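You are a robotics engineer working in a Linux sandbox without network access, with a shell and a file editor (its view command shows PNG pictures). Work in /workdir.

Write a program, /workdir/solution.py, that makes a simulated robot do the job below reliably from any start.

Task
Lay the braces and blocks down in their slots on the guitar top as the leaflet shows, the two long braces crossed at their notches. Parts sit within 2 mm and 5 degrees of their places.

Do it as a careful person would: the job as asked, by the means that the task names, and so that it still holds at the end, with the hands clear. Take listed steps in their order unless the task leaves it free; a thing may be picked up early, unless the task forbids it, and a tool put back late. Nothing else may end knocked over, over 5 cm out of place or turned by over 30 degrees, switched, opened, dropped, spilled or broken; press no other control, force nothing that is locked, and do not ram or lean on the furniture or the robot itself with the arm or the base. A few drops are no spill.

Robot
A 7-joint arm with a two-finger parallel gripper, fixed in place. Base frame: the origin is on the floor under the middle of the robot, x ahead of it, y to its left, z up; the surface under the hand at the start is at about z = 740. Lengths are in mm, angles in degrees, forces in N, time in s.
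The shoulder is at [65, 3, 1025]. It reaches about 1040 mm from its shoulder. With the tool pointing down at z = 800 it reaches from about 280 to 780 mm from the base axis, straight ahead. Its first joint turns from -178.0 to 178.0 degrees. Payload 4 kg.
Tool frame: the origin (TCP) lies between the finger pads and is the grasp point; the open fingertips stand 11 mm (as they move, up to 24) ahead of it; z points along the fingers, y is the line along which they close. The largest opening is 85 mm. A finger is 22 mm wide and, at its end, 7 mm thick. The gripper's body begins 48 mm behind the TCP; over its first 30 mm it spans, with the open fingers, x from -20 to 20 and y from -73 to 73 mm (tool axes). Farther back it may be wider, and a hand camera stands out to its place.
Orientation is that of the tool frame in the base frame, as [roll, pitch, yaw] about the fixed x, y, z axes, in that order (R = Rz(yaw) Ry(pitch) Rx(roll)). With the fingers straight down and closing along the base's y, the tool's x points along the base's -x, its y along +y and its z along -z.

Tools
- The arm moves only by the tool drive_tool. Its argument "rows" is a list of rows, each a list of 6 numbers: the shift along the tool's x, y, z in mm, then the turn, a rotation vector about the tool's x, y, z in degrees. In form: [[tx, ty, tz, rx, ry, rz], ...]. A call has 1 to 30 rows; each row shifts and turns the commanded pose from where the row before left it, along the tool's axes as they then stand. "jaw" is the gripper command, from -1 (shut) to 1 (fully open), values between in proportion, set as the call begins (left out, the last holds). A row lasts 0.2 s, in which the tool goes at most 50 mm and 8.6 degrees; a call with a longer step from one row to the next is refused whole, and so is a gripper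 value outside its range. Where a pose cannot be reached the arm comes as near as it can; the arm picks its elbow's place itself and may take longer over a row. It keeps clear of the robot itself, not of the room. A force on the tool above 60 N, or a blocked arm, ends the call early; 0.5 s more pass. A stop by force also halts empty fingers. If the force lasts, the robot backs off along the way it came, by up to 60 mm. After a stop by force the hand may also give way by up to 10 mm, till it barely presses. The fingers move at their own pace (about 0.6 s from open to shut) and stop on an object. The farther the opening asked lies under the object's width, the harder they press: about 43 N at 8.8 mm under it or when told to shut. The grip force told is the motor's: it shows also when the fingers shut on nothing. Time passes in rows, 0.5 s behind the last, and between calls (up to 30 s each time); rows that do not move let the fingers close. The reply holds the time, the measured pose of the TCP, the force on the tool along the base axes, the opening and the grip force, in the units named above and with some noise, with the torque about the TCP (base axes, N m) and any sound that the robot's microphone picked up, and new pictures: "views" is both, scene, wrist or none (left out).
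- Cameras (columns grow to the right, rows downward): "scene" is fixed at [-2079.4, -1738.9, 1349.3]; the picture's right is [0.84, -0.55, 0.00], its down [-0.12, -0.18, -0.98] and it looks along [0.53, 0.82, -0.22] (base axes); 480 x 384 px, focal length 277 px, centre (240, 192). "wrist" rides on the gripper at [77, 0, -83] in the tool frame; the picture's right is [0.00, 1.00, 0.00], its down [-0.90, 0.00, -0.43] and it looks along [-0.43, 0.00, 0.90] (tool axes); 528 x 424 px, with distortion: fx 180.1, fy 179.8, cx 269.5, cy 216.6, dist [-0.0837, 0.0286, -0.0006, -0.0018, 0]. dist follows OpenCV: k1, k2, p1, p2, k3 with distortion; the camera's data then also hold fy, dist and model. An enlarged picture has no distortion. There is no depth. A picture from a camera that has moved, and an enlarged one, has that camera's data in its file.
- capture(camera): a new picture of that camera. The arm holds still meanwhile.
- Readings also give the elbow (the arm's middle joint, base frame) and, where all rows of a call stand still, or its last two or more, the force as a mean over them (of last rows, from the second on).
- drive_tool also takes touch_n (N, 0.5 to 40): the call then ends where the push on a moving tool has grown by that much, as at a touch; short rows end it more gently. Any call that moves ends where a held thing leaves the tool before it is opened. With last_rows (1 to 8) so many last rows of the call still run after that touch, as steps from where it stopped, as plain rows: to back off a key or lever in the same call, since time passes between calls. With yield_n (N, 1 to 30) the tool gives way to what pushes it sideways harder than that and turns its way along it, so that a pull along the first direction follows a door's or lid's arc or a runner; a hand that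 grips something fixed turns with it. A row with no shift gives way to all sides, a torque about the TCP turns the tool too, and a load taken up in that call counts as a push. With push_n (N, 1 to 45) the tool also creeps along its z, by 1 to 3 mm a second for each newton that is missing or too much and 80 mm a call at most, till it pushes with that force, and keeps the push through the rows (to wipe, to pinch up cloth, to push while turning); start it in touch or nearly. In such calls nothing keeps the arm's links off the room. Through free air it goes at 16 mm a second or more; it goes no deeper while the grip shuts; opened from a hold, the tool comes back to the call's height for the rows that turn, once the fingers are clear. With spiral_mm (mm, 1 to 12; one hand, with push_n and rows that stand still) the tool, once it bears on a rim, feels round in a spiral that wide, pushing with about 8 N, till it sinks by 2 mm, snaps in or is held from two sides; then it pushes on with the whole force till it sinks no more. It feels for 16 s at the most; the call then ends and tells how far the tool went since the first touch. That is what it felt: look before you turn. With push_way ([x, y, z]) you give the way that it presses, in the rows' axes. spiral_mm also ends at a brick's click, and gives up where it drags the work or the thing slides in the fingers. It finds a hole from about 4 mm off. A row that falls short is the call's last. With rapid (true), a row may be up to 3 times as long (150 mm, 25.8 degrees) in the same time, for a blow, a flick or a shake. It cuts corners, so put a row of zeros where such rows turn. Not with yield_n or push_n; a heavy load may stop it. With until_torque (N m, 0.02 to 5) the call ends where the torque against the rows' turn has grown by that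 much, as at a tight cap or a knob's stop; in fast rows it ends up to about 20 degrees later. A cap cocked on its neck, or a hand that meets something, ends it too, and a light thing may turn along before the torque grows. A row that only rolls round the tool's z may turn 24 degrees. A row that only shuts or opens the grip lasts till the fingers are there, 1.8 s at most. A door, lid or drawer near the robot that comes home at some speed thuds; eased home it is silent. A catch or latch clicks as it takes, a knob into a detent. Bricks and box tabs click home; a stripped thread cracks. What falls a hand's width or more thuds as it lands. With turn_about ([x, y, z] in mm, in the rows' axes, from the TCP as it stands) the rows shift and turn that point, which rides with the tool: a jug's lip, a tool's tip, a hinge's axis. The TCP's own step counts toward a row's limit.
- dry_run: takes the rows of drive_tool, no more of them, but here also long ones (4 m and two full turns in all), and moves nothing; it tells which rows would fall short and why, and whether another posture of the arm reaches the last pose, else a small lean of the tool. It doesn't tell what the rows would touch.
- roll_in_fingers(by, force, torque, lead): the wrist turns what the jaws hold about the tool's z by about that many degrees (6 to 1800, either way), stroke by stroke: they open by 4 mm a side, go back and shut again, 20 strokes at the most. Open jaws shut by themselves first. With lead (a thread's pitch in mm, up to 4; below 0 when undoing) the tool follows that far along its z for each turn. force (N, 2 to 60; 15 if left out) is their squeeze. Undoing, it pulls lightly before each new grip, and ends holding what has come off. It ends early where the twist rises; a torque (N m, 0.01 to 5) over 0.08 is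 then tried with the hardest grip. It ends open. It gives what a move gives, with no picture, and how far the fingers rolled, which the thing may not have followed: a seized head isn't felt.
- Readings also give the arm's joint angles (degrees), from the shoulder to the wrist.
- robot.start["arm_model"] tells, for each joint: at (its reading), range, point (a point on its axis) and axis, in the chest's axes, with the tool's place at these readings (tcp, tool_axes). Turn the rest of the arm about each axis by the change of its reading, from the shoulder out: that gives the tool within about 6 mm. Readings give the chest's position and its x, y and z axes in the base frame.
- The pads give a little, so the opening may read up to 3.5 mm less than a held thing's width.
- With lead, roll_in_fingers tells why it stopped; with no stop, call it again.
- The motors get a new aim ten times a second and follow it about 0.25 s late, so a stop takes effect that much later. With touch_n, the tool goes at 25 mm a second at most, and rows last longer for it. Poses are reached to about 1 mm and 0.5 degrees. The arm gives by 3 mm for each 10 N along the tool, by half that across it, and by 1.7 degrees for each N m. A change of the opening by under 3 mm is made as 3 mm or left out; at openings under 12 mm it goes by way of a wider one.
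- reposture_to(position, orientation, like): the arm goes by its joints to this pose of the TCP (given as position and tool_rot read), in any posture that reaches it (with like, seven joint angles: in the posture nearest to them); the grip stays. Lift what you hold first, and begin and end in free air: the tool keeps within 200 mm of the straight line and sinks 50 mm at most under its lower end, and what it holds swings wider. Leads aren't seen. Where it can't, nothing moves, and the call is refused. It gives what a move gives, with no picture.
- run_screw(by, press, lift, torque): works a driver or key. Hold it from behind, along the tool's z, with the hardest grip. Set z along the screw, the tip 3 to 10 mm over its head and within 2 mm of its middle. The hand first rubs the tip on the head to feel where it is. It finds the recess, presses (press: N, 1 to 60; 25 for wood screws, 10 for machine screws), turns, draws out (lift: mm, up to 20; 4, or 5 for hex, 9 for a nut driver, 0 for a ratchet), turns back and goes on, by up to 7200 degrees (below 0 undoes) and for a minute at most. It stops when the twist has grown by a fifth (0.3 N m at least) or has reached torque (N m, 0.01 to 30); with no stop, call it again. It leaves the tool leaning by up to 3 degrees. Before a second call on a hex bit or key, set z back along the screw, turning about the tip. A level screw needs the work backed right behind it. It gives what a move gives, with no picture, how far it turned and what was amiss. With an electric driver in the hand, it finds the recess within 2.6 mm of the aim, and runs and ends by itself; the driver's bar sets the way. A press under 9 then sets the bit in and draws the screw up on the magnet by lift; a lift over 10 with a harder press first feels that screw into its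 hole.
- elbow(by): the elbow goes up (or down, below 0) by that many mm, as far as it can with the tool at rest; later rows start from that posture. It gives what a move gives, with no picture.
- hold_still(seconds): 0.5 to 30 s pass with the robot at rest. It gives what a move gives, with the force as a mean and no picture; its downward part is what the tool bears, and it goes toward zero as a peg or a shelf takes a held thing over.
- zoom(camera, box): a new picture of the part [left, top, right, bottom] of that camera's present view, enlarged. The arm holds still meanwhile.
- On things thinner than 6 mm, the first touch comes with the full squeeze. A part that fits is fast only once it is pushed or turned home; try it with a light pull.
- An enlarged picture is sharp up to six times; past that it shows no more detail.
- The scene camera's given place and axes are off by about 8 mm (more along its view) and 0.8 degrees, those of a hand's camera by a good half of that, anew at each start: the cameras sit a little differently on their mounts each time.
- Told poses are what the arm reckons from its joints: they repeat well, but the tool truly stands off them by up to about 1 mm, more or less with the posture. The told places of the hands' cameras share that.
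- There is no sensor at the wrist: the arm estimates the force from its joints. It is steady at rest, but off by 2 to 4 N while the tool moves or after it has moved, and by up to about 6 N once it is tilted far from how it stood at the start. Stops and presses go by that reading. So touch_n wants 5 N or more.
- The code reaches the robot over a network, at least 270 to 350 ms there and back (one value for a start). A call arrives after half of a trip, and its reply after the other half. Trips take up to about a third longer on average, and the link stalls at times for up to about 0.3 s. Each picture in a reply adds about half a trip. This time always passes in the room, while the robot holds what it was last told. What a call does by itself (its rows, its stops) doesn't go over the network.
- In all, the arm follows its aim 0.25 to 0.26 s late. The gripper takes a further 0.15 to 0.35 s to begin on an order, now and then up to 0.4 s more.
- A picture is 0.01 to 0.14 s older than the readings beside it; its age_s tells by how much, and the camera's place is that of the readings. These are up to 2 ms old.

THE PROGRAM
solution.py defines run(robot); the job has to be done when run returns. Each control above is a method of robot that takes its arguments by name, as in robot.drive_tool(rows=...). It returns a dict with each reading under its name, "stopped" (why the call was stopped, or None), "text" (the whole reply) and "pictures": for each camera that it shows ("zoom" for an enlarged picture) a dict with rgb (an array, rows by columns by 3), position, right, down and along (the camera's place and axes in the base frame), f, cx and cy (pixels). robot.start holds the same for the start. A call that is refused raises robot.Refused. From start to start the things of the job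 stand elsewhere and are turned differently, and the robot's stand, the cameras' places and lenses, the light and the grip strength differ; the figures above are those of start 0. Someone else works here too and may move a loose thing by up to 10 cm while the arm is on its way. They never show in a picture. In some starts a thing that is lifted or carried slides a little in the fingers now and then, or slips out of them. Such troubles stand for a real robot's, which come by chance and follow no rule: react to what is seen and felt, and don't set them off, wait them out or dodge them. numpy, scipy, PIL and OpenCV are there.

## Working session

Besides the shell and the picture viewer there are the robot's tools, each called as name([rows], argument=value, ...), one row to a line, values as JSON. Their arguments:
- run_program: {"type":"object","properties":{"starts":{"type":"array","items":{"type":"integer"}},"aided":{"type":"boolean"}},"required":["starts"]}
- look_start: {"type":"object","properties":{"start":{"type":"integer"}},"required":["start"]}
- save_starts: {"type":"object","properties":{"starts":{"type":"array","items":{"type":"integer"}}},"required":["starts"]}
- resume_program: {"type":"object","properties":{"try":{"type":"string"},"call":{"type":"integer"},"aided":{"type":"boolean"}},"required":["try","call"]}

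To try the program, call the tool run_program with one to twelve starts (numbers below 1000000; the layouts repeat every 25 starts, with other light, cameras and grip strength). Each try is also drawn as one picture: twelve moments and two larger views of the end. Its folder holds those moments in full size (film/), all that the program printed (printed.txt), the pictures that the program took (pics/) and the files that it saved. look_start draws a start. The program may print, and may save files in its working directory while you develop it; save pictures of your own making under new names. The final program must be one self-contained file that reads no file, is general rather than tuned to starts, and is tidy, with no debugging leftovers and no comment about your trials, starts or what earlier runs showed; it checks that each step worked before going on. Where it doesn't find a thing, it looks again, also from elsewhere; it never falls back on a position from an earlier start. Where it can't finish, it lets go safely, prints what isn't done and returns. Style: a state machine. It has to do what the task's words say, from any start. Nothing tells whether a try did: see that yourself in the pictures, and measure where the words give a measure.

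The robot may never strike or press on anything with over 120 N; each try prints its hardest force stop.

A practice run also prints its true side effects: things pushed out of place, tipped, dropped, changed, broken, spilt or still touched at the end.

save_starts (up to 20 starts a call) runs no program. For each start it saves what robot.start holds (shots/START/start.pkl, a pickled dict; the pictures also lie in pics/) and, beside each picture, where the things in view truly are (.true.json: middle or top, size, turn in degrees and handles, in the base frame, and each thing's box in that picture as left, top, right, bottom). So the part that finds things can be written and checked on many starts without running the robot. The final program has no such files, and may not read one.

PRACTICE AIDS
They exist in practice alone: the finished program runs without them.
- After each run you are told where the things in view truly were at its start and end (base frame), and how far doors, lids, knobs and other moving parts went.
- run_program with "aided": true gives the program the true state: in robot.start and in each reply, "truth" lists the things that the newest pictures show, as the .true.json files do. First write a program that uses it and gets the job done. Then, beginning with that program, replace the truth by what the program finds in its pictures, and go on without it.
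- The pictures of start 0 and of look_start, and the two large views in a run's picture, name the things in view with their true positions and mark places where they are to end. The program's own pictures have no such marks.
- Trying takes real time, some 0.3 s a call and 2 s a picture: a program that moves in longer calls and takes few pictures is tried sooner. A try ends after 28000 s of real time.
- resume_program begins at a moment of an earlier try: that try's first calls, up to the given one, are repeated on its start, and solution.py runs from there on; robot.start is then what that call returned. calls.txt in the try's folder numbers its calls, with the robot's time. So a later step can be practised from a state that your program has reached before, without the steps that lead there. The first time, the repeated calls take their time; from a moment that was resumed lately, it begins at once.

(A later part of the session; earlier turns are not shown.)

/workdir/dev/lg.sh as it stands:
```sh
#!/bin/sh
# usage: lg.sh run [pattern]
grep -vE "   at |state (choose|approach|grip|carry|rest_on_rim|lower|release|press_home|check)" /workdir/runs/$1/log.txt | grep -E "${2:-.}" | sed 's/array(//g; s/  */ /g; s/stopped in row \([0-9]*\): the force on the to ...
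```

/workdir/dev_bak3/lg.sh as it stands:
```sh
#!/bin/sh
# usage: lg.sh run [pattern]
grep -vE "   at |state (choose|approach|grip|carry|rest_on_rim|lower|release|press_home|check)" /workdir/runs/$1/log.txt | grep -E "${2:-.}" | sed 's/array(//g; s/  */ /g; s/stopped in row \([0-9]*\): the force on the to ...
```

```bash
cd /workdir/dev; cat > lg2.sh <<'EOF'
#!/bin/sh
./lg.sh $1 "${2:-SLOT|HOOK|TROUBLE|grip|strays|clear |found|examined|pushed|state (lift|insp|make|push|stand)}" 400 | sed 's/np.float64//g; s/[()]//g; s/\. / /g; s/\.\]/]/g' | cut -c1-${3:-120}
EOF
chmod +x lg2.sh; ./lg2.sh 028_start13; echo; ./lg2.sh 028_start16 | grep -A34 -m1 'SLOT 2' | grep -v found; echo; ./lg2.sh 028_start15 'HOOK|strays|clear |grip'
```

```text
 68.1 found 16 [] #1
 68.1 SLOT 0 flat strip cost 0.0 [28, 16, 0, 0] lay [-0 0 0] 
 97.0 grip 16.0 23.6 [1.4, 1.1, 0.2] 
 105.5 HOOK 0 travel 
 105.5 TROUBLE hook 
 137.8 found 16 ['flat s 1.00'] #4
 146.8 examined ['flat strip', [-0., -0., 1], [-0., 1., -0]] #5
 146.8 state make_room 
 169.2 grip 9.0 24.1 [-0.1, 1.2, -0.4] 
 181.9 state make_room 
 181.9 state push 
 207.4 pushed [-0.11 0.08 0.1 -0.1 -0 0.19] None 
 214.7 examined ['flat strip', [-0., 0., 1], [17., -2., -0]] #8
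 214.7 state make_room 
 214.7 state push 
 241.5 pushed [-0.24 0.83 0.1 0.2 0.3 0.19] None 
 248.6 examined ['flat strip', [-0., 0., 1], [17., -2., 0]] #10
 248.6 state make_room 
 248.6 state push 
 276.0 pushed [ 1.38 0.86 0.4 0.1 -0.1 -0.04] None 
 283.2 examined ['flat strip', [-0., 0., 1], [18., -0., -0]] #12
 283.2 state make_room 

 502.8 SLOT 2 bridge plate cost 2.9 [34, 22, 0, 0] lay [180 -0 0] 
 516.5 grip 21.9 35.8 [-0.1, -0.7, 1.5] 
 525.0 HOOK 2 travel 
 525.0 TROUBLE hook 
 598.1 strays 7161 ['bridg', 8259, 0.68, 'bridg', 8627, 0.72, 'bridg', 8555, 0.7, 'bridg', 5063, 0.58] 
 598.1 clear bridge plate [ -16 -10 21 -7 -2 -178] [34 22 0 0] 
 668.2 strays 7183 ['bridg', 8702, 0.71, 'bridg', 8612, 0.69, 'bridg', 8541, 0.69, 'bridg', 5786, 0.66] 
 668.2 clear bridge plate [ -16 -11 21 -4 -14 -176] [34 22 0 0] 
 739.1 strays 7168 ['bridg', 8790, 0.71, 'bridg', 8721, 0.71, 'bridg', 8759, 0.7, 'bridg', 5611, 0.69] 
 739.1 clear bridge plate [ -16 -10 21 -6 -3 -178] [34 22 0 0] 
 811.8 strays 7087 ['bridg', 8679, 0.71, 'bridg', 8747, 0.72, 'bridg', 9249, 0.77, 'bridg', 5574, 0.65] 
 811.8 clear bridge plate [ -16 -9 20 -7 3 -176] [34 22 0 0] 
 884.0 strays 7119 ['bridg', 8714, 0.71, 'bridg', 8657, 0.71, 'bridg', 8192, 0.66, 'bridg', 5621, 0.68] 
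 884.0 clear bridge plate [ -16 -10 21 -7 -4 -178] [34 22 0 0] 
 955.8 strays 7105 ['bridg', 8716, 0.72, 'bridg', 8672, 0.71, 'bridg', 8251, 0.67, 'bridg', 5318, 0.61] 
 955.8 clear bridge plate [ -16 -10 21 -7 -2 -178] [34 22 0 0] 
1027.8 strays 7226 ['bridg', 10119, 0.82, 'bridg', 9261, 0.75, 'bridg', 8910, 0.71, 'bridg', 5888, 0.71] 
1027.8 clear bridge plate [ -15 -11 21 -2 -20 -176] [34 22 0 0] 
1101.4 strays 7047 ['bridg', 8812, 0.72, 'bridg', 8644, 0.7, 'bridg', 8567, 0.69, 'bridg', 5341, 0.58] 
1101.4 clear bridge plate [ -16 -10 21 -6 -4 -177] [34 22 0 0] 
1172.6 strays 7181 ['bridg', 8781, 0.71, 'bridg', 9377, 0.77, 'bridg', 8738, 0.71, 'bridg', 5401, 0.61] 
1172.6 clear bridge plate [ -16 -9 20 -7 2 -176] [34 22 0 0] 
1242.5 strays 7213 ['bridg', 8977, 0.73, 'bridg', 8822, 0.71, 'bridg', 8493, 0.68, 'bridg', 5575, 0.68] 
1242.5 clear bridge plate [ -16 -10 21 -6 -2 -178] [34 22 0 0] 

 95.9 grip 15.8 36.8 [0.6, -0.6, 0.0] 
 108.6 HOOK 0 low 
 181.7 strays 876 ['flat ', -5633, 0.07, 'flat ', -6264, 0.05, 'flat ', -5648, 0.07, 'flat ', -5435, 0.06] 
 195.9 strays 495 ['flat ', 1677, 0.93, 'flat ', -2750, 0.07, 'flat ', -2673, 0.07, 'flat ', -3529, 0.1] 
 237.1 strays 1142 ['flat ', 1593, 0.88, 'flat ', 1593, 0.88, 'flat ', 378, 0.52, 'flat ', 541, 0.57] 
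 278.0 strays 1154 ['flat ', 1867, 0.93, 'flat ', 1867, 0.93, 'flat ', 687, 0.61, 'flat ', 678, 0.61] 
 278.0 clear flat strip [ 4 162 17 -2 -2 -0] [28 16 0 0] 
 291.8 grip 15.8 36.6 [1.0, -1.2, -0.4] 
 345.1 grip 15.8 36.6 [0.3, -1.5, -0.2] 
 383.4 grip 16.9 36.9 [-0.3, -0.4, 1.1] 
 394.2 HOOK 1 low 
 466.4 strays 1206 ['squar', 3103, 0.97, 'squar', 3103, 0.97, 'squar', 3103, 0.97, 'squar', 2970, 0.97] 
 466.4 clear square cleat [ -59 -163 19 1 -14 -44] [30 18 0 0] 
 480.7 grip 17.6 37.3 [0.3, -0.8, -0.8] 
 533.2 grip 16.9 37.0 [1.5, -0.6, -0.5] 
 570.6 grip 22.0 36.8 [-0.5, 0.5, -0.5] 
 578.5 HOOK 2 travel 
 652.3 strays 8476 ['bridg', 9498, 0.82, 'bridg', 9238, 0.82, 'bridg', 8539, 0.78, 'bridg', 4628, 0.54] 
 652.3 clear bridge plate [ -55 181 20 -1 -10 -178] [34 22 0 0] 
 666.4 grip 22.0 36.5 [-0.7, 0.2, -1.7] 
 720.8 grip 22.0 36.2 [0.3, 1.5, 0.1] 
 756.1 grip 7.2 36.8 [-0.8, -0.8, 1.0] 
 766.8 HOOK 3 travel 
 838.0 strays 464 ['short', 2479, 0.98, 'short', 2479, 0.98, 'short', 2455, 0.97, 'short', 2125, 0.96] 
 838.0 clear short brace [ -4 14 19 -8 14 -129] [21 9 0 0] 
 851.7 grip 6.8 35.8 [-0.2, -0.2, 0.6] 
 908.1 grip 6.8 36.7 [0.0, -0.5, 1.8] 
```

```bash
cd /workdir/dev && ls && wc -l p*.py && cat mk.sh && cat lg2.sh && cat hook_drop.py
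```

```text
base.py
devlog.py
dl.py
e1.py
e2.py
e3.py
e4.py
e5.py
ed.py
g17.npy
hook_drop.py
hook_probe.py
hook_roll.py
lg.sh
lg2.sh
lib.py
mk.sh
p1_geo.py
p2_vis.py
p2b_fit.py
p3_arm.py
p4_scene.py
p5_plan.py
p6_job.py
rim.npy
side.txt
t1.py
t10.py
t11.py
t12.py
t13.py
t14.py
t15.py
t16.py
t17.py
t2.py
t20.py
t21.py
t23.py
t24.py
t25.py
t26.py
t27.py
t28.py
t29.py
t3.py
t30.py
t31.py
t32.py
t33.py
t34.py
t35.py
t36.py
t37.py
t38.py
t4.py
t40.py
t41.py
t42.py
t5.py
t6.py
t7.py
t8.py
t9.py
tab.py
v0.py
x_fine.py
x_survey.py
   231 p1_geo.py
   251 p2_vis.py
    46 p2b_fit.py
   137 p3_arm.py
   334 p4_scene.py
   317 p5_plan.py
   691 p6_job.py
  2007 total
cd /workdir/dev; cat p1_geo.py p2_vis.py p2b_fit.py p3_arm.py p4_scene.py $(ls p5_plan.py p6_job.py 2>/dev/null) > lib.py
cat lib.py devlog.py > ../solution.py
#!/bin/sh
./lg.sh $1 "${2:-SLOT|HOOK|TROUBLE|grip|strays|clear |found|examined|pushed|state (lift|insp|make|push|stand)}" 400 | sed 's/np.float64//g; s/[()]//g; s/\. / /g; s/\.\]/]/g' | cut -c1-${3:-120}

# ---- drop hook
_carry=Job.carry; _DROPPED=set(); _RNG=[]
def carry(self):
    arm,part=self.arm,self.part
    if not _RNG: _RNG.append(np.random.default_rng(int(abs(self.scene.board[0,3]*1000))%100000)); _RNG.append(DROP_SLOTS(_RNG[0]))
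    rng=_RNG[0]
    if self.slot in _DROPPED or self.slot not in _RNG[1]: return _carry(self)
    _DROPPED.add(self.slot); mode=rng.choice(['travel','travel','hover','low'])
    laying=self.planner.laying(part,self.held,self.seat_of(self.slot),self.grasp.width)
    if laying is None: return _carry(self)
    goal=self.planner.hover(part,self.held,laying[1]); jaw=jaw_for(self.grasp.width+8)
    if mode=='travel':
        poses=arm.path(self.planner.route(goal,part,apply(self.held,part.shape.points[::3])))
        over=[i for i,T in enumerate(poses) if self.scene.on_board((T@self.held)[:3,3])]
        i=max(1,min(rng.choice(over)-3,len(poses)-4)); arm.drive(poses[:i]); arm.drive(poses[i:i+4],jaw=jaw)
    else:
        self.travel(goal)
        if mode=='low': arm.move(raised(laying[1],rng.uniform(6,12)+(9 if part.kind==UPPER else 0))@pose((*rng.uniform(-3,3,2),0))@inv(self.held))
        arm.drive([arm.command]*3,jaw=jaw)
    arm.move(raised(arm.tool,50)); arm.set_jaws(0,3)
    log('HOOK',self.slot,mode)
    raise Blocked('hook')
Job.carry=carry
_choose=Job.choose
def choose(self):
    if STOP_AT in self.scene.laid: return None
    return _choose(self)
Job.choose=choose
```

```bash
cd /workdir/dev && cat p1_geo.py p2_vis.py
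```

```text
"""Lay the braces and blocks into the template on the guitar top, in the leaflet's order.

The hand camera is calibrated on the template.  Each part is then found on the bench, gripped,
measured in the fingers, lined up over its slot, felt home, let go and looked at again.
Lengths are in mm, angles in degrees, poses are 4 x 4 matrices in the base frame.
"""
import collections
import contextlib
import copy
import functools
import itertools

import cv2
import numpy as np
from scipy import ndimage
from scipy.spatial import ConvexHull
from scipy.spatial.transform import Rotation

# ------------------------------------------------------------------ the kit
# Board frame: origin on the bench under the mat's middle, x away from the robot, y to the neck.
BENCH_Z = 740.0
BOARD_HALF, BOARD_SHIFT, BOARD_TOP = (162.0, 224.5), 3.0, 12.0
MAT_TOP, SLOT_DEPTH, SLOT_PLAY = 18.7, 3.7, 0.8
SLOT_FLOOR = MAT_TOP - SLOT_DEPTH
MAT_OUTLINE = [(-202.5, 0), (-200, 36), (-190, 75), (-170, 107), (-150, 123), (-120, 136),
               (-90, 140), (-60, 138), (-30, 130), (0, 117), (30, 104), (55, 100), (80, 102),
               (110, 106), (135, 108), (160, 102), (180, 87), (195, 66), (203, 42), (206, 0)]
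SOUND_HOLE = (0.0, 82.0, 41.0)
NOTCH_AT, NOTCH_WIDTH = 15.0, 10.8
REST_HEIGHT = 10.0
LEAFLET_HALF, LEAFLET_RIDGE, LEAFLET_HEIGHT = (96.5, 210.0), 48.0, 265.0

# kind: length, width, height, length and end height of the scallops, colour
KINDS = {
    "flat strip": (130, 16, 8, 0, 0, "light"),
    "square cleat": (17, 17, 7, 0, 0, "dark"),
    "bridge plate": (74, 22, 4, 0, 0, "dark"),
    "short brace": (46, 7, 11, 13.8, 4.7, "light"),
    "thick brace": (190, 12, 17, 45, 4.7, "light"),
    "tone bar": (125, 8, 13, 37.5, 4.7, "light"),
    "long lower brace": (290, 9, 16, 45, 4.7, "light"),
    "long upper brace": (290, 9, 16, 45, 4.7, "light"),
    "tail block": (62, 15, 40, 0, 0, "dark"),
    "neck block": (55, 28, 40, 0, 0, "dark"),
}
LOWER, UPPER, PLATE = "long lower brace", "long upper brace", "bridge plate"

# The slots in the leaflet's order: kind, x, y, heading (for a long brace, towards its notch).
SLOTS = [
    ("flat strip", 0.0, 162.0, 0), ("square cleat", -62.1, -162.8, 45), (PLATE, 0.0, -61.6, 0),
    ("short brace", -52.0, 103.3, 90), ("short brace", 52.0, 103.3, 90),
    ("short brace", -71.0, -20.6, -42), ("short brace", 71.0, -20.6, 42),
    ("short brace", -103.1, -58.6, -42), ("short brace", 103.1, -58.6, 42),
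    ("thick brace", 0.0, 138.1, 0), ("tone bar", 18.0, -108.7, -24), ("tone bar", -4.0, -142.7, -24),
    (LOWER, 10.1, -7.9, 132), (UPPER, -10.1, -7.9, 48),
    ("tail block", 0.0, -188.7, 0), ("neck block", 0.0, 189.7, 0),
]

# ------------------------------------------------------------------ the robot
UPPER_ARM, FOREARM, HAND_LENGTH = 421.0, 314.4, 309.5
CAMERA_PLACE, CAMERA_TILT = (76.7, 0.0, -83.5), 25.5
FINGER_HALF, FINGER_THICK = 11.0, 7.5
PICTURE_SIZE = (528, 424)
RELEASE = 6.0


# ------------------------------------------------------------------ poses
def pose(place=(0, 0, 0), yaw=0.0, pitch=0.0, roll=0.0):
    angles = np.radians([yaw, pitch, roll])
    (cy, cp, cr), (sy, sp, sr) = np.cos(angles), np.sin(angles)
    return np.array([[cy * cp, cy * sp * sr - sy * cr, cy * sp * cr + sy * sr, place[0]],
                     [sy * cp, sy * sp * sr + cy * cr, sy * sp * cr - cy * sr, place[1]],
                     [-sp, cp * sr, cp * cr, place[2]], [0, 0, 0, 1]])


def twist(six):
    """The pose for a shift and a rotation vector."""
    out = np.eye(4)
    out[:3, :3] = cv2.Rodrigues(np.radians(np.asarray(six[3:6], float)))[0]
    out[:3, 3] = six[:3]
    return out


def untwist(T):
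    return np.r_[T[:3, 3], Rotation.from_matrix(T[:3, :3]).as_rotvec(degrees=True)]


def inv(T):
    return np.linalg.inv(T)


def apply(T, points):
    return np.asarray(points, float) @ T[:3, :3].T + T[:3, 3]


def heading(T):
    return float(np.degrees(np.arctan2(T[1, 0], T[0, 0])))


def wrap(angle, period=360.0):
    return (angle + period / 2) % period - period / 2


def shifted(T, by):
    out = T.copy()
    out[:3, 3] += by
    return out


def raised(T, by):
    return shifted(T, (0, 0, by))


def moved(T, six):
    """T shifted along, and turned about its own origin in, the base axes."""
    out = shifted(T, six[:3])
    out[:3, :3] = twist(six)[:3, :3] @ T[:3, :3]
    return out


FLIP = np.diag([1.0, -1.0, -1.0, 1.0])
MOUNT = pose(CAMERA_PLACE, pitch=-CAMERA_TILT) @ pose(yaw=90)


def hand(place, yaw, lean=0.0, roll=0.0):
    """Fingers down, the camera on the side `yaw`; they lean towards that side by `lean`."""
    return pose(place, yaw, -lean, roll) @ FLIP


def hand_angles(T):
    yaw, pitch, roll = Rotation.from_matrix((T @ FLIP)[:3, :3]).as_euler("ZYX", degrees=True)
    return yaw, -pitch, roll


def aimed(target, yaw, lean, distance):
    """The hand's pose that has `target` on the camera's axis at that distance."""
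    T = hand((0, 0, 0), yaw, lean)
    return shifted(T, np.asarray(target, float) - apply(T @ MOUNT, (0, 0, distance)))


def tip_length(opening):
    return float(np.interp(opening, [0, 13, 26, 43, 65, 85], [24.3, 24.4, 24.0, 22.3, 18.1, 11.2]))


def solve(residuals, x0, sigma, prior=None, scale=1.0, rounds=4):
    """Robust Gauss-Newton; x is drawn towards `prior` with the spreads `sigma`."""
    x, sigma = np.array(x0, float), np.asarray(sigma, float)
    prior = np.zeros_like(x) if prior is None else prior
    for _ in range(rounds):
        r = residuals(x)
        J = np.stack([(residuals(x + d) - r) / 0.01 for d in 0.01 * np.eye(len(x))], 1)
        w = 1 / (1 + (r / scale) ** 2) / scale ** 2
        x -= np.linalg.solve(J.T @ (J * w[:, None]) + np.diag(sigma ** -2.0),
                             J.T @ (w * r) + (x - prior) / sigma ** 2)
    return x


# ------------------------------------------------------------------ solids
def corners(low, high):
    return np.array(list(itertools.product(*zip(low, high))), float)


class Shape:
    """A profile in x and z, drawn out along y.  The origin is the middle of its foot."""

    def __init__(self, kind):
        self.length, self.width, self.height, scallop, end, colour = KINDS[kind]
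        self.dark, self.scalloped = colour == "dark", scallop > 0
        half, top = self.length / 2, self.height
        rise = [(half - scallop * t, end + (top - end) * t ** 1.5) for t in np.linspace(0, 1, 5)]
        rise = rise if scallop else [(half, top)]
        left, right = NOTCH_AT - NOTCH_WIDTH / 2, NOTCH_AT + NOTCH_WIDTH / 2
        under = [(left, 0), (left, top / 2), (right, top / 2), (right, 0)] if kind == UPPER else []
        over = [(right, top), (right, top / 2), (left, top / 2), (left, top)] if kind == LOWER else []
        self.profile = np.array([(-half, 0)] + under + [(half, 0)] + rise + over
                                + [(-x, z) for x, z in rise[::-1]], float)
        self.rise = np.array(rise[::-1]).T
        self.size = np.array([self.length, self.width, self.height], float)
        self.corners = corners((-half, -self.width / 2, 0), (half, self.width / 2, top))
        sides = [np.insert(self.profile, 1, s * self.width / 2, axis=1) for s in (-1, 1)]
        count = len(self.profile)
        self.faces = sides + [np.array([sides[0][i - 1], sides[0][i], sides[1][i], sides[1][i - 1]])
                              for i in range(count)]
        self.vertices = np.vstack(sides)
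        self._sample_edges(sides)

    def top(self, x):
        return float(np.interp(abs(x), *self.rise))

    def _sample_edges(self, sides):
        """Points on the convex edges, each with its direction and its two faces' normals."""
        steps = np.roll(sides[0], -1, 0) - sides[0]
        normals = np.cross((0, -1, 0), steps) * -1
        normals /= np.linalg.norm(normals, axis=1)[:, None]
        edges = []
        for i, normal in enumerate(normals):
            for side, sign in zip(sides, (-1, 1)):
                edges.append((side[i], side[i] + steps[i], normal, (0, sign, 0)))
            if normals[i - 1] @ steps[i] < -0.2 * np.linalg.norm(steps[i]):
                edges.append((sides[0][i], sides[1][i], normals[i - 1], normal))
        rows = []
        for a, b, first, second in edges:
            length = np.linalg.norm(b - a)
            count = int(np.ceil(length / (1.0 if length < 30 else 2.5)))
            rows += [np.r_[a + (b - a) * t / length, (b - a) / length, first, second]
                     for t in (np.arange(count) + 0.5) * length / count if 0.7 < t < length - 0.7]
        self.points, self.tangents, self.first, self.second = np.split(np.array(rows), 4, axis=1)


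SHAPES = {kind: Shape(kind) for kind in KINDS}
REST_BARS = [corners((x - 5, -17, 0), (x + 5, 17, REST_HEIGHT)) for x in (-22.5, 22.5)]
REST_BARS.append(corners((-22, -10, 0), (22, 10, 4)))
LEAFLET = np.vstack([corners((-LEAFLET_HALF[0], -LEAFLET_HALF[1], 0), (*LEAFLET_HALF, 4)),
                     corners((LEAFLET_RIDGE, -LEAFLET_HALF[1], 0), (LEAFLET_RIDGE + 10, LEAFLET_HALF[1], LEAFLET_HEIGHT))])


def finger_solids(opening, margin=0.0):
    """The gripper as convex point sets in the tool frame."""
    tip, gap, m = tip_length(opening), opening / 2, margin
    solids = [corners((-20 - m, -45 - m, -85), (20 + m, 45 + m, -48 + m))]
    for s in (-1, 1):
        solids.append(corners((-FINGER_HALF - m, s * (gap - m), tip - 40),
                              (FINGER_HALF + m, s * (gap + FINGER_THICK + m), tip + m)))
        solids.append(corners((-FINGER_HALF - m, s * (gap + 3), tip - 20), (FINGER_HALF + m, s * (gap + 14.3), tip - 5.5)))
        solids.append(np.vstack([
            corners((-14 - m, s * (gap + 3 - m), tip - 24), (14 + m, s * (gap + 14.3 + m), tip - 16 + m)),
            corners((-20 - m, s * (gap + 1 - m), tip - 50), (20 + m, s * (gap + 30 + m), tip - 38)),
            corners((-20 - m, s * 5, -85), (20 + m, s * (max(gap + 32, 58) + m), -70))]))
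    return solids


# ------------------------------------------------------------------ pictures
class View:
    """A picture of the hand camera, with the camera's pose corrected by `mount_error`."""

    def __init__(self, picture, opening, mount_error):
        self.rgb = np.asarray(picture["rgb"], np.float32)
        self.focal = np.array([picture["f"], picture.get("fy", picture["f"])], float)
        self.centre = np.array([picture["cx"], picture["cy"]], float) - 0.5
        self.dist = np.asarray(picture.get("dist", np.zeros(5)), float)
        u, _, vt = np.linalg.svd(np.array([picture[k] for k in ("right", "down", "along")], float).T)
        told = np.eye(4)
        told[:3, :3], told[:3, 3] = u @ vt, picture["position"]
        self.tool, self.opening = told @ inv(MOUNT), opening
        self.correct(mount_error)
        red, green, blue = np.moveaxis(cv2.GaussianBlur(self.rgb, (0, 0), 0.8), 2, 0)
        self.warm, self.yellow = red - green, red - blue
        self.woodiness = self.warm / (red + green + 10)
        self.blueness = (blue - np.maximum(red, green)) / (blue + green + 10)
        self.brightness, self.hue = green, self.warm / np.maximum(self.yellow, 1)
        self.contrast = self.warm

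    def showing(self, mask):
        """This view, with the mask for what stands out in it."""
        view = copy.copy(self)
        view.contrast = cv2.GaussianBlur(40 * mask.astype(np.float32), (0, 0), 0.8)
        return view

    def correct(self, mount_error):
        self.camera = self.tool @ MOUNT @ twist(mount_error)
        self.eye = self.camera[:3, 3]

    def displace(self, by):
        self.tool, self.camera = by @ self.tool, by @ self.camera
        self.eye = self.camera[:3, 3]

    def project(self, points, camera=None):
        camera = self.camera if camera is None else camera
        local = (np.asarray(points, float) - camera[:3, 3]) @ camera[:3, :3]
        flat = local[..., :2] / np.maximum(local[..., 2:], 2.0)
        if self.dist.any():
            k1, k2, p1, p2 = self.dist[:4]
            x, y = flat[..., 0], flat[..., 1]
            r = np.minimum(x * x + y * y, 5.0)
            gain = 1 + k1 * r + k2 * r * r
            flat = np.stack([x * gain + 2 * p1 * x * y + p2 * (r + 2 * x * x),
                             y * gain + 2 * p2 * x * y + p1 * (r + 2 * y * y)], -1)
        return np.clip(flat * self.focal + self.centre, -2e4, 2e4)

    def onto_level(self, pixels, z):
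        """Where the rays of these pixels meet the height z."""
        flat = (np.asarray(pixels, float).reshape(-1, 2) - self.centre) / self.focal
        if self.dist.any():
            flat = cv2.undistortPoints(flat[:, None], np.eye(3), self.dist)[:, 0]
        rays = np.c_[flat, np.ones(len(flat))] @ self.camera[:3, :3].T
        return self.eye + rays * ((z - self.eye[2]) / np.minimum(rays[:, 2:], -0.05))

    def on_level(self, z):
        rows, cols = self.warm.shape
        return self.onto_level(np.stack(np.meshgrid(np.arange(cols), np.arange(rows)), -1), z)

    def inside(self, pixels, margin=0.0):
        rows, cols = self.warm.shape
        return ((pixels >= margin) & (pixels <= np.array([cols, rows]) - 1 - margin)).all(-1)

    def faces(self, points):
        """Whether a solid lies ahead of the camera."""
        return ((points - self.eye) @ self.camera[:3, 2]).mean() > 10

    def sample(self, image, pixels):
        return ndimage.map_coordinates(image, [pixels[..., 1], pixels[..., 0]], order=1, mode="nearest")

    def lookup(self, mask, pixels):
        rows, cols = mask.shape
        at = np.clip(np.rint(pixels), 0, (cols - 1, rows - 1)).astype(int)
        return mask[at[..., 1], at[..., 0]]

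    def paint(self, solids=(), faces=(), grow=0):
        """The mask of convex point sets and of flat polygons, given in the base frame."""
        mask = np.zeros(self.warm.shape, np.uint8)
        for points in solids:
            if self.dist.any():
                points = (points[:, None] + (points[None] - points[:, None])
                          * np.array([0, 0.25, 0.5])[:, None, None, None]).reshape(-1, 3)
            hull = cv2.convexHull(np.rint(self.project(points) * 16).astype(np.int32))
            cv2.fillConvexPoly(mask, hull, 1, cv2.LINE_8, 4)
        for points in faces:
            cv2.fillPoly(mask, [np.rint(self.project(points) * 16).astype(np.int32)], 1, cv2.LINE_8, 4)
        if grow:
            mask = cv2.dilate(mask, np.ones((2 * grow + 1,) * 2, np.uint8))
        return mask > 0

    def paint_part(self, kind, T, grow=0):
        return self.paint(faces=[apply(T, face) for face in SHAPES[kind].faces], grow=grow)

    def fingers(self, margin=2.0):
        return self.paint([apply(self.tool, s) for s in finger_solids(self.opening, margin)])

    def edge_frames(self, points, tangents, outwards):
        """Pixels of edge points, their outward normals and the pixels per mm across the edge."""
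        pixels = self.project(points)
        along = self.project(points + 0.1 * tangents) - pixels
        normals = along[:, ::-1] * (1, -1) / (np.linalg.norm(along, axis=1)[:, None] + 1e-9)
        side = ((self.project(points + 0.1 * outwards) - pixels) * normals).sum(1)
        zoom = self.focal[0] / np.maximum((points - self.eye) @ self.camera[:3, 2], 2.0)
        return pixels, normals * np.where(side < 0, -1, 1)[:, None], zoom

    def find_edges(self, image, pixels, normals, reach):
        """The steepest fall of `image` along each normal: how far off it is, and how steep."""
        span = float(np.max(reach)) + 3
        steps = np.arange(-span, span + 0.25, 0.5)
        line = pixels[:, None] + normals[:, None] * steps[:, None]
        aside = normals[:, None, ::-1] * (1.5, -1.5)
        profile = sum(self.sample(image, line + k * aside) for k in (-1, 0, 1)) / 3
        fall = -2 * ndimage.gaussian_filter1d(profile, 1.6, order=1, axis=1, mode="nearest")
        peak = (fall >= np.roll(fall, 1, 1)) & (fall > np.roll(fall, -1, 1))
        nearness = 1 - 0.5 * (steps / reach[:, None]) ** 2
        rated = np.where(peak & (nearness >= 0.5), fall * nearness, 0)
        best, rows = np.clip(rated.argmax(1), 1, len(steps) - 2), np.arange(len(pixels))
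        a, b, c = fall[rows, best - 1], fall[rows, best], fall[rows, best + 1]
        offset = steps[best] + 0.5 * np.clip(0.5 * (a - c) / np.minimum(a - 2 * b + c, -1e-6), -1, 1)
        return offset, np.where(rated[rows, best] > 0, b, 0)


# ------------------------------------------------------------------ the template in a picture
def slot_pose(board, slot):
    _, x, y, angle = SLOTS[slot]
    return board @ pose((x, y, SLOT_FLOOR), angle)


def slot_outline(slot, wider=0.0, height=0.0):
    foot = SHAPES[SLOTS[slot][0]].corners[[0, 2, 6, 4]]
    return apply(slot_pose(np.eye(4), slot), foot + wider * np.sign(foot) + (0, 0, height))


def slot_rims():
    """Points on the slots' rims in the board frame, with direction, outward normal and slot."""
    rows = []
    for slot, (kind, *_) in enumerate(SLOTS):
        T, half = slot_pose(np.eye(4), slot), SHAPES[kind].size[:2] / 2 + SLOT_PLAY
        for axis, sign in itertools.product((0, 1), (-1, 1)):
            out, along, span = sign * np.eye(3)[axis], np.eye(3)[1 - axis], half[1 - axis] - 2
            for t in np.linspace(-span, span, max(4, int(span * 0.7))):
                if kind not in (LOWER, UPPER) or axis == 0 or abs(t - NOTCH_AT) > 9:
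                    point = apply(T, out * half[axis] + along * t + (0, 0, SLOT_DEPTH))
                    rows.append(np.r_[point, T[:3, :3] @ along, T[:3, :3] @ out, slot])
    rows = np.array(rows)
    return rows[:, :3], rows[:, 3:6], rows[:, 6:9], rows[:, 9].astype(int)


RIM, RIM_ALONG, RIM_OUT, RIM_SLOT = slot_rims()
MAT_POLYGON = np.array([(x, y, MAT_TOP) for y, x in MAT_OUTLINE]
                       + [(-x, y, MAT_TOP) for y, x in MAT_OUTLINE[-2:0:-1]])
MAT_BOUTS = [MAT_POLYGON[MAT_POLYGON[:, 1] <= 55], MAT_POLYGON[MAT_POLYGON[:, 1] >= 55]]
BOARD_BOX = corners((-BOARD_HALF[0], BOARD_SHIFT - BOARD_HALF[1], 0),
                    (BOARD_HALF[0], BOARD_SHIFT + BOARD_HALF[1], BOARD_TOP))


def rim_marks(view, board, hidden, reach):
    """The floors' borders that the view shows: board points, found pixels, normals, share found."""
    far_wall = ((apply(inv(board), view.eye) - RIM) * RIM_OUT).sum(1) < 0
    points = RIM - np.outer(far_wall, (0, 0, SLOT_DEPTH))
    turn = board[:3, :3].T
    pixels, normals, zoom = view.edge_frames(apply(board, points), RIM_ALONG @ turn, RIM_OUT @ turn)
    seen = view.inside(pixels, 6) & ~view.lookup(hidden, pixels)
    seen &= (view.eye[2] - board[2, 3]) > 0.45 * np.linalg.norm(apply(board, points) - view.eye, axis=1)
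    points, pixels, normals, zoom = points[seen], pixels[seen], normals[seen], zoom[seen]
    if len(points) < 10:
        return points[:0], pixels[:0], normals[:0], 0.0
    offset, steep = view.find_edges(view.yellow, pixels, normals, np.maximum(reach * zoom, 1.5))
    pixels = pixels + normals * offset[:, None]
    beyond = pixels + normals * np.maximum(2.5, 1.2 * zoom)[:, None]
    good = (steep > max(3.0, 0.3 * np.median(steep))) & (view.sample(view.yellow, beyond) < 0)
    return points[good], pixels[good], normals[good], float(good.mean())


def blue_patch(view):
    """The points of the largest blue patch at the mat's height, and whether it is seen whole."""
    fingers = view.fingers(4)
    blue = (view.blueness > 0.05) & (view.brightness > 35) & ~fingers
    blue = cv2.morphologyEx(blue.astype(np.uint8), cv2.MORPH_OPEN, np.ones((3, 3), np.uint8))
    blue = cv2.morphologyEx(blue, cv2.MORPH_CLOSE, np.ones((15, 15), np.uint8))
    best = None
    for outline in cv2.findContours(blue, cv2.RETR_EXTERNAL, cv2.CHAIN_APPROX_NONE)[0]:
        points = view.onto_level(outline[:, 0], BENCH_Z + MAT_TOP)[:, :2].astype(np.float32)
        area = cv2.contourArea(points)
        if 15e3 < area < 140e3 and np.hypot(*points.mean(0)) < 950 and (best is None or area > best[0]):
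            best = area, points
    return None if best is None else best[1]


def place_template(view, guess, shift, turn):
    """The board's pose near `guess` at which the mat and its slots match the view best."""
    grid = np.stack(np.meshgrid(np.arange(-280, 281, 2.0), np.arange(-280, 281, 2.0), indexing="ij"), -1)
    pixels = view.project(apply(guess, np.dstack([grid, np.full(grid.shape[:2], MAT_TOP)])))
    known = view.inside(pixels) & ~view.lookup(view.fingers(4), pixels)
    seen = np.where(known, np.clip(view.sample(view.blueness, pixels) / 0.08, -1, 1), 0).astype(np.float32)
    edge, best = int(shift / 2), (-np.inf, None)
    for angle in turn:
        T, model = pose(yaw=angle), np.zeros(seen.shape, np.float32)
        polygons = [(MAT_POLYGON * (1.15, 1.1, 1), -1.0), (MAT_POLYGON, 0.5)]
        polygons += [(slot_outline(slot), -2.0) for slot in range(len(SLOTS))]
        for points, value in polygons:
            cv2.fillPoly(model, [np.rint((apply(T, points)[:, 1::-1] + 280) * 8).astype(np.int32)],
                         value, cv2.LINE_8, 4)
        match = cv2.matchTemplate(cv2.copyMakeBorder(seen, *[edge] * 4, cv2.BORDER_CONSTANT), model, cv2.TM_CCORR)
        _, score, _, (col, row) = cv2.minMaxLoc(match)
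        if score > best[0]:
            best = score, guess @ pose((2.0 * (row - edge), 2.0 * (col - edge), 0), angle)
    return best[1]


def calibrate(views, boards, level):
    """The board's pose at this level and the camera's mount error, from rough board poses."""
    marks = []
    for view, board in zip(views, boards):
        view.correct(np.zeros(6))
        marks.append(register(view, board, view.fingers(6), (8, 8, 10, 1, 1, 2), (4, 3, 2, 1))[1])
    x = np.zeros(9 + 3 * len(views))

    def board_of(x):
        return boards[0] @ pose((x[6], x[7], level - boards[0][2, 3]), x[8])

    def residuals(x):
        out = []
        for i, (view, (points, pixels, normals, _)) in enumerate(zip(views, marks)):
            camera = shifted(view.tool @ MOUNT @ twist(x[:6]), x[9 + 3 * i:12 + 3 * i])
            out.append(((view.project(apply(board_of(x), points), camera) - pixels) * normals).sum(1))
        return np.concatenate(out)

    sigma = [10] * 3 + [1] * 3 + [30, 30, 5] + [0.08] * 3 * len(views)
    for scale in (10.0, 2.0, 0.6):
        x = solve(residuals, x, sigma, scale=scale, rounds=3)
    for view in views:
        view.correct(x[:6])
    good = min(m[3] for m in marks) > 0.6 and np.median(np.abs(residuals(x))) < 0.6
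    return (board_of(x), x[:6]) if good else None


def register(view, board, hidden, sigma, reaches):
    """Where the board lies as this view sees it, with the marks that tell so."""
    x, marks = np.zeros(6), None
    pivot = pose(view.onto_level(view.centre, board[2, 3] + MAT_TOP)[0])
    local = inv(pivot) @ board
    for reach in reaches:
        marks = points, pixels, normals, _ = rim_marks(view, moved(pivot, x) @ local, hidden, reach)
        if len(points) >= 10:
            x = solve(lambda y: ((view.project(apply(moved(pivot, y) @ local, points)) - pixels)
                                 * normals).sum(1), x, sigma, scale=0.6 * reach, rounds=3)
    return moved(pivot, x) @ local, marks
```

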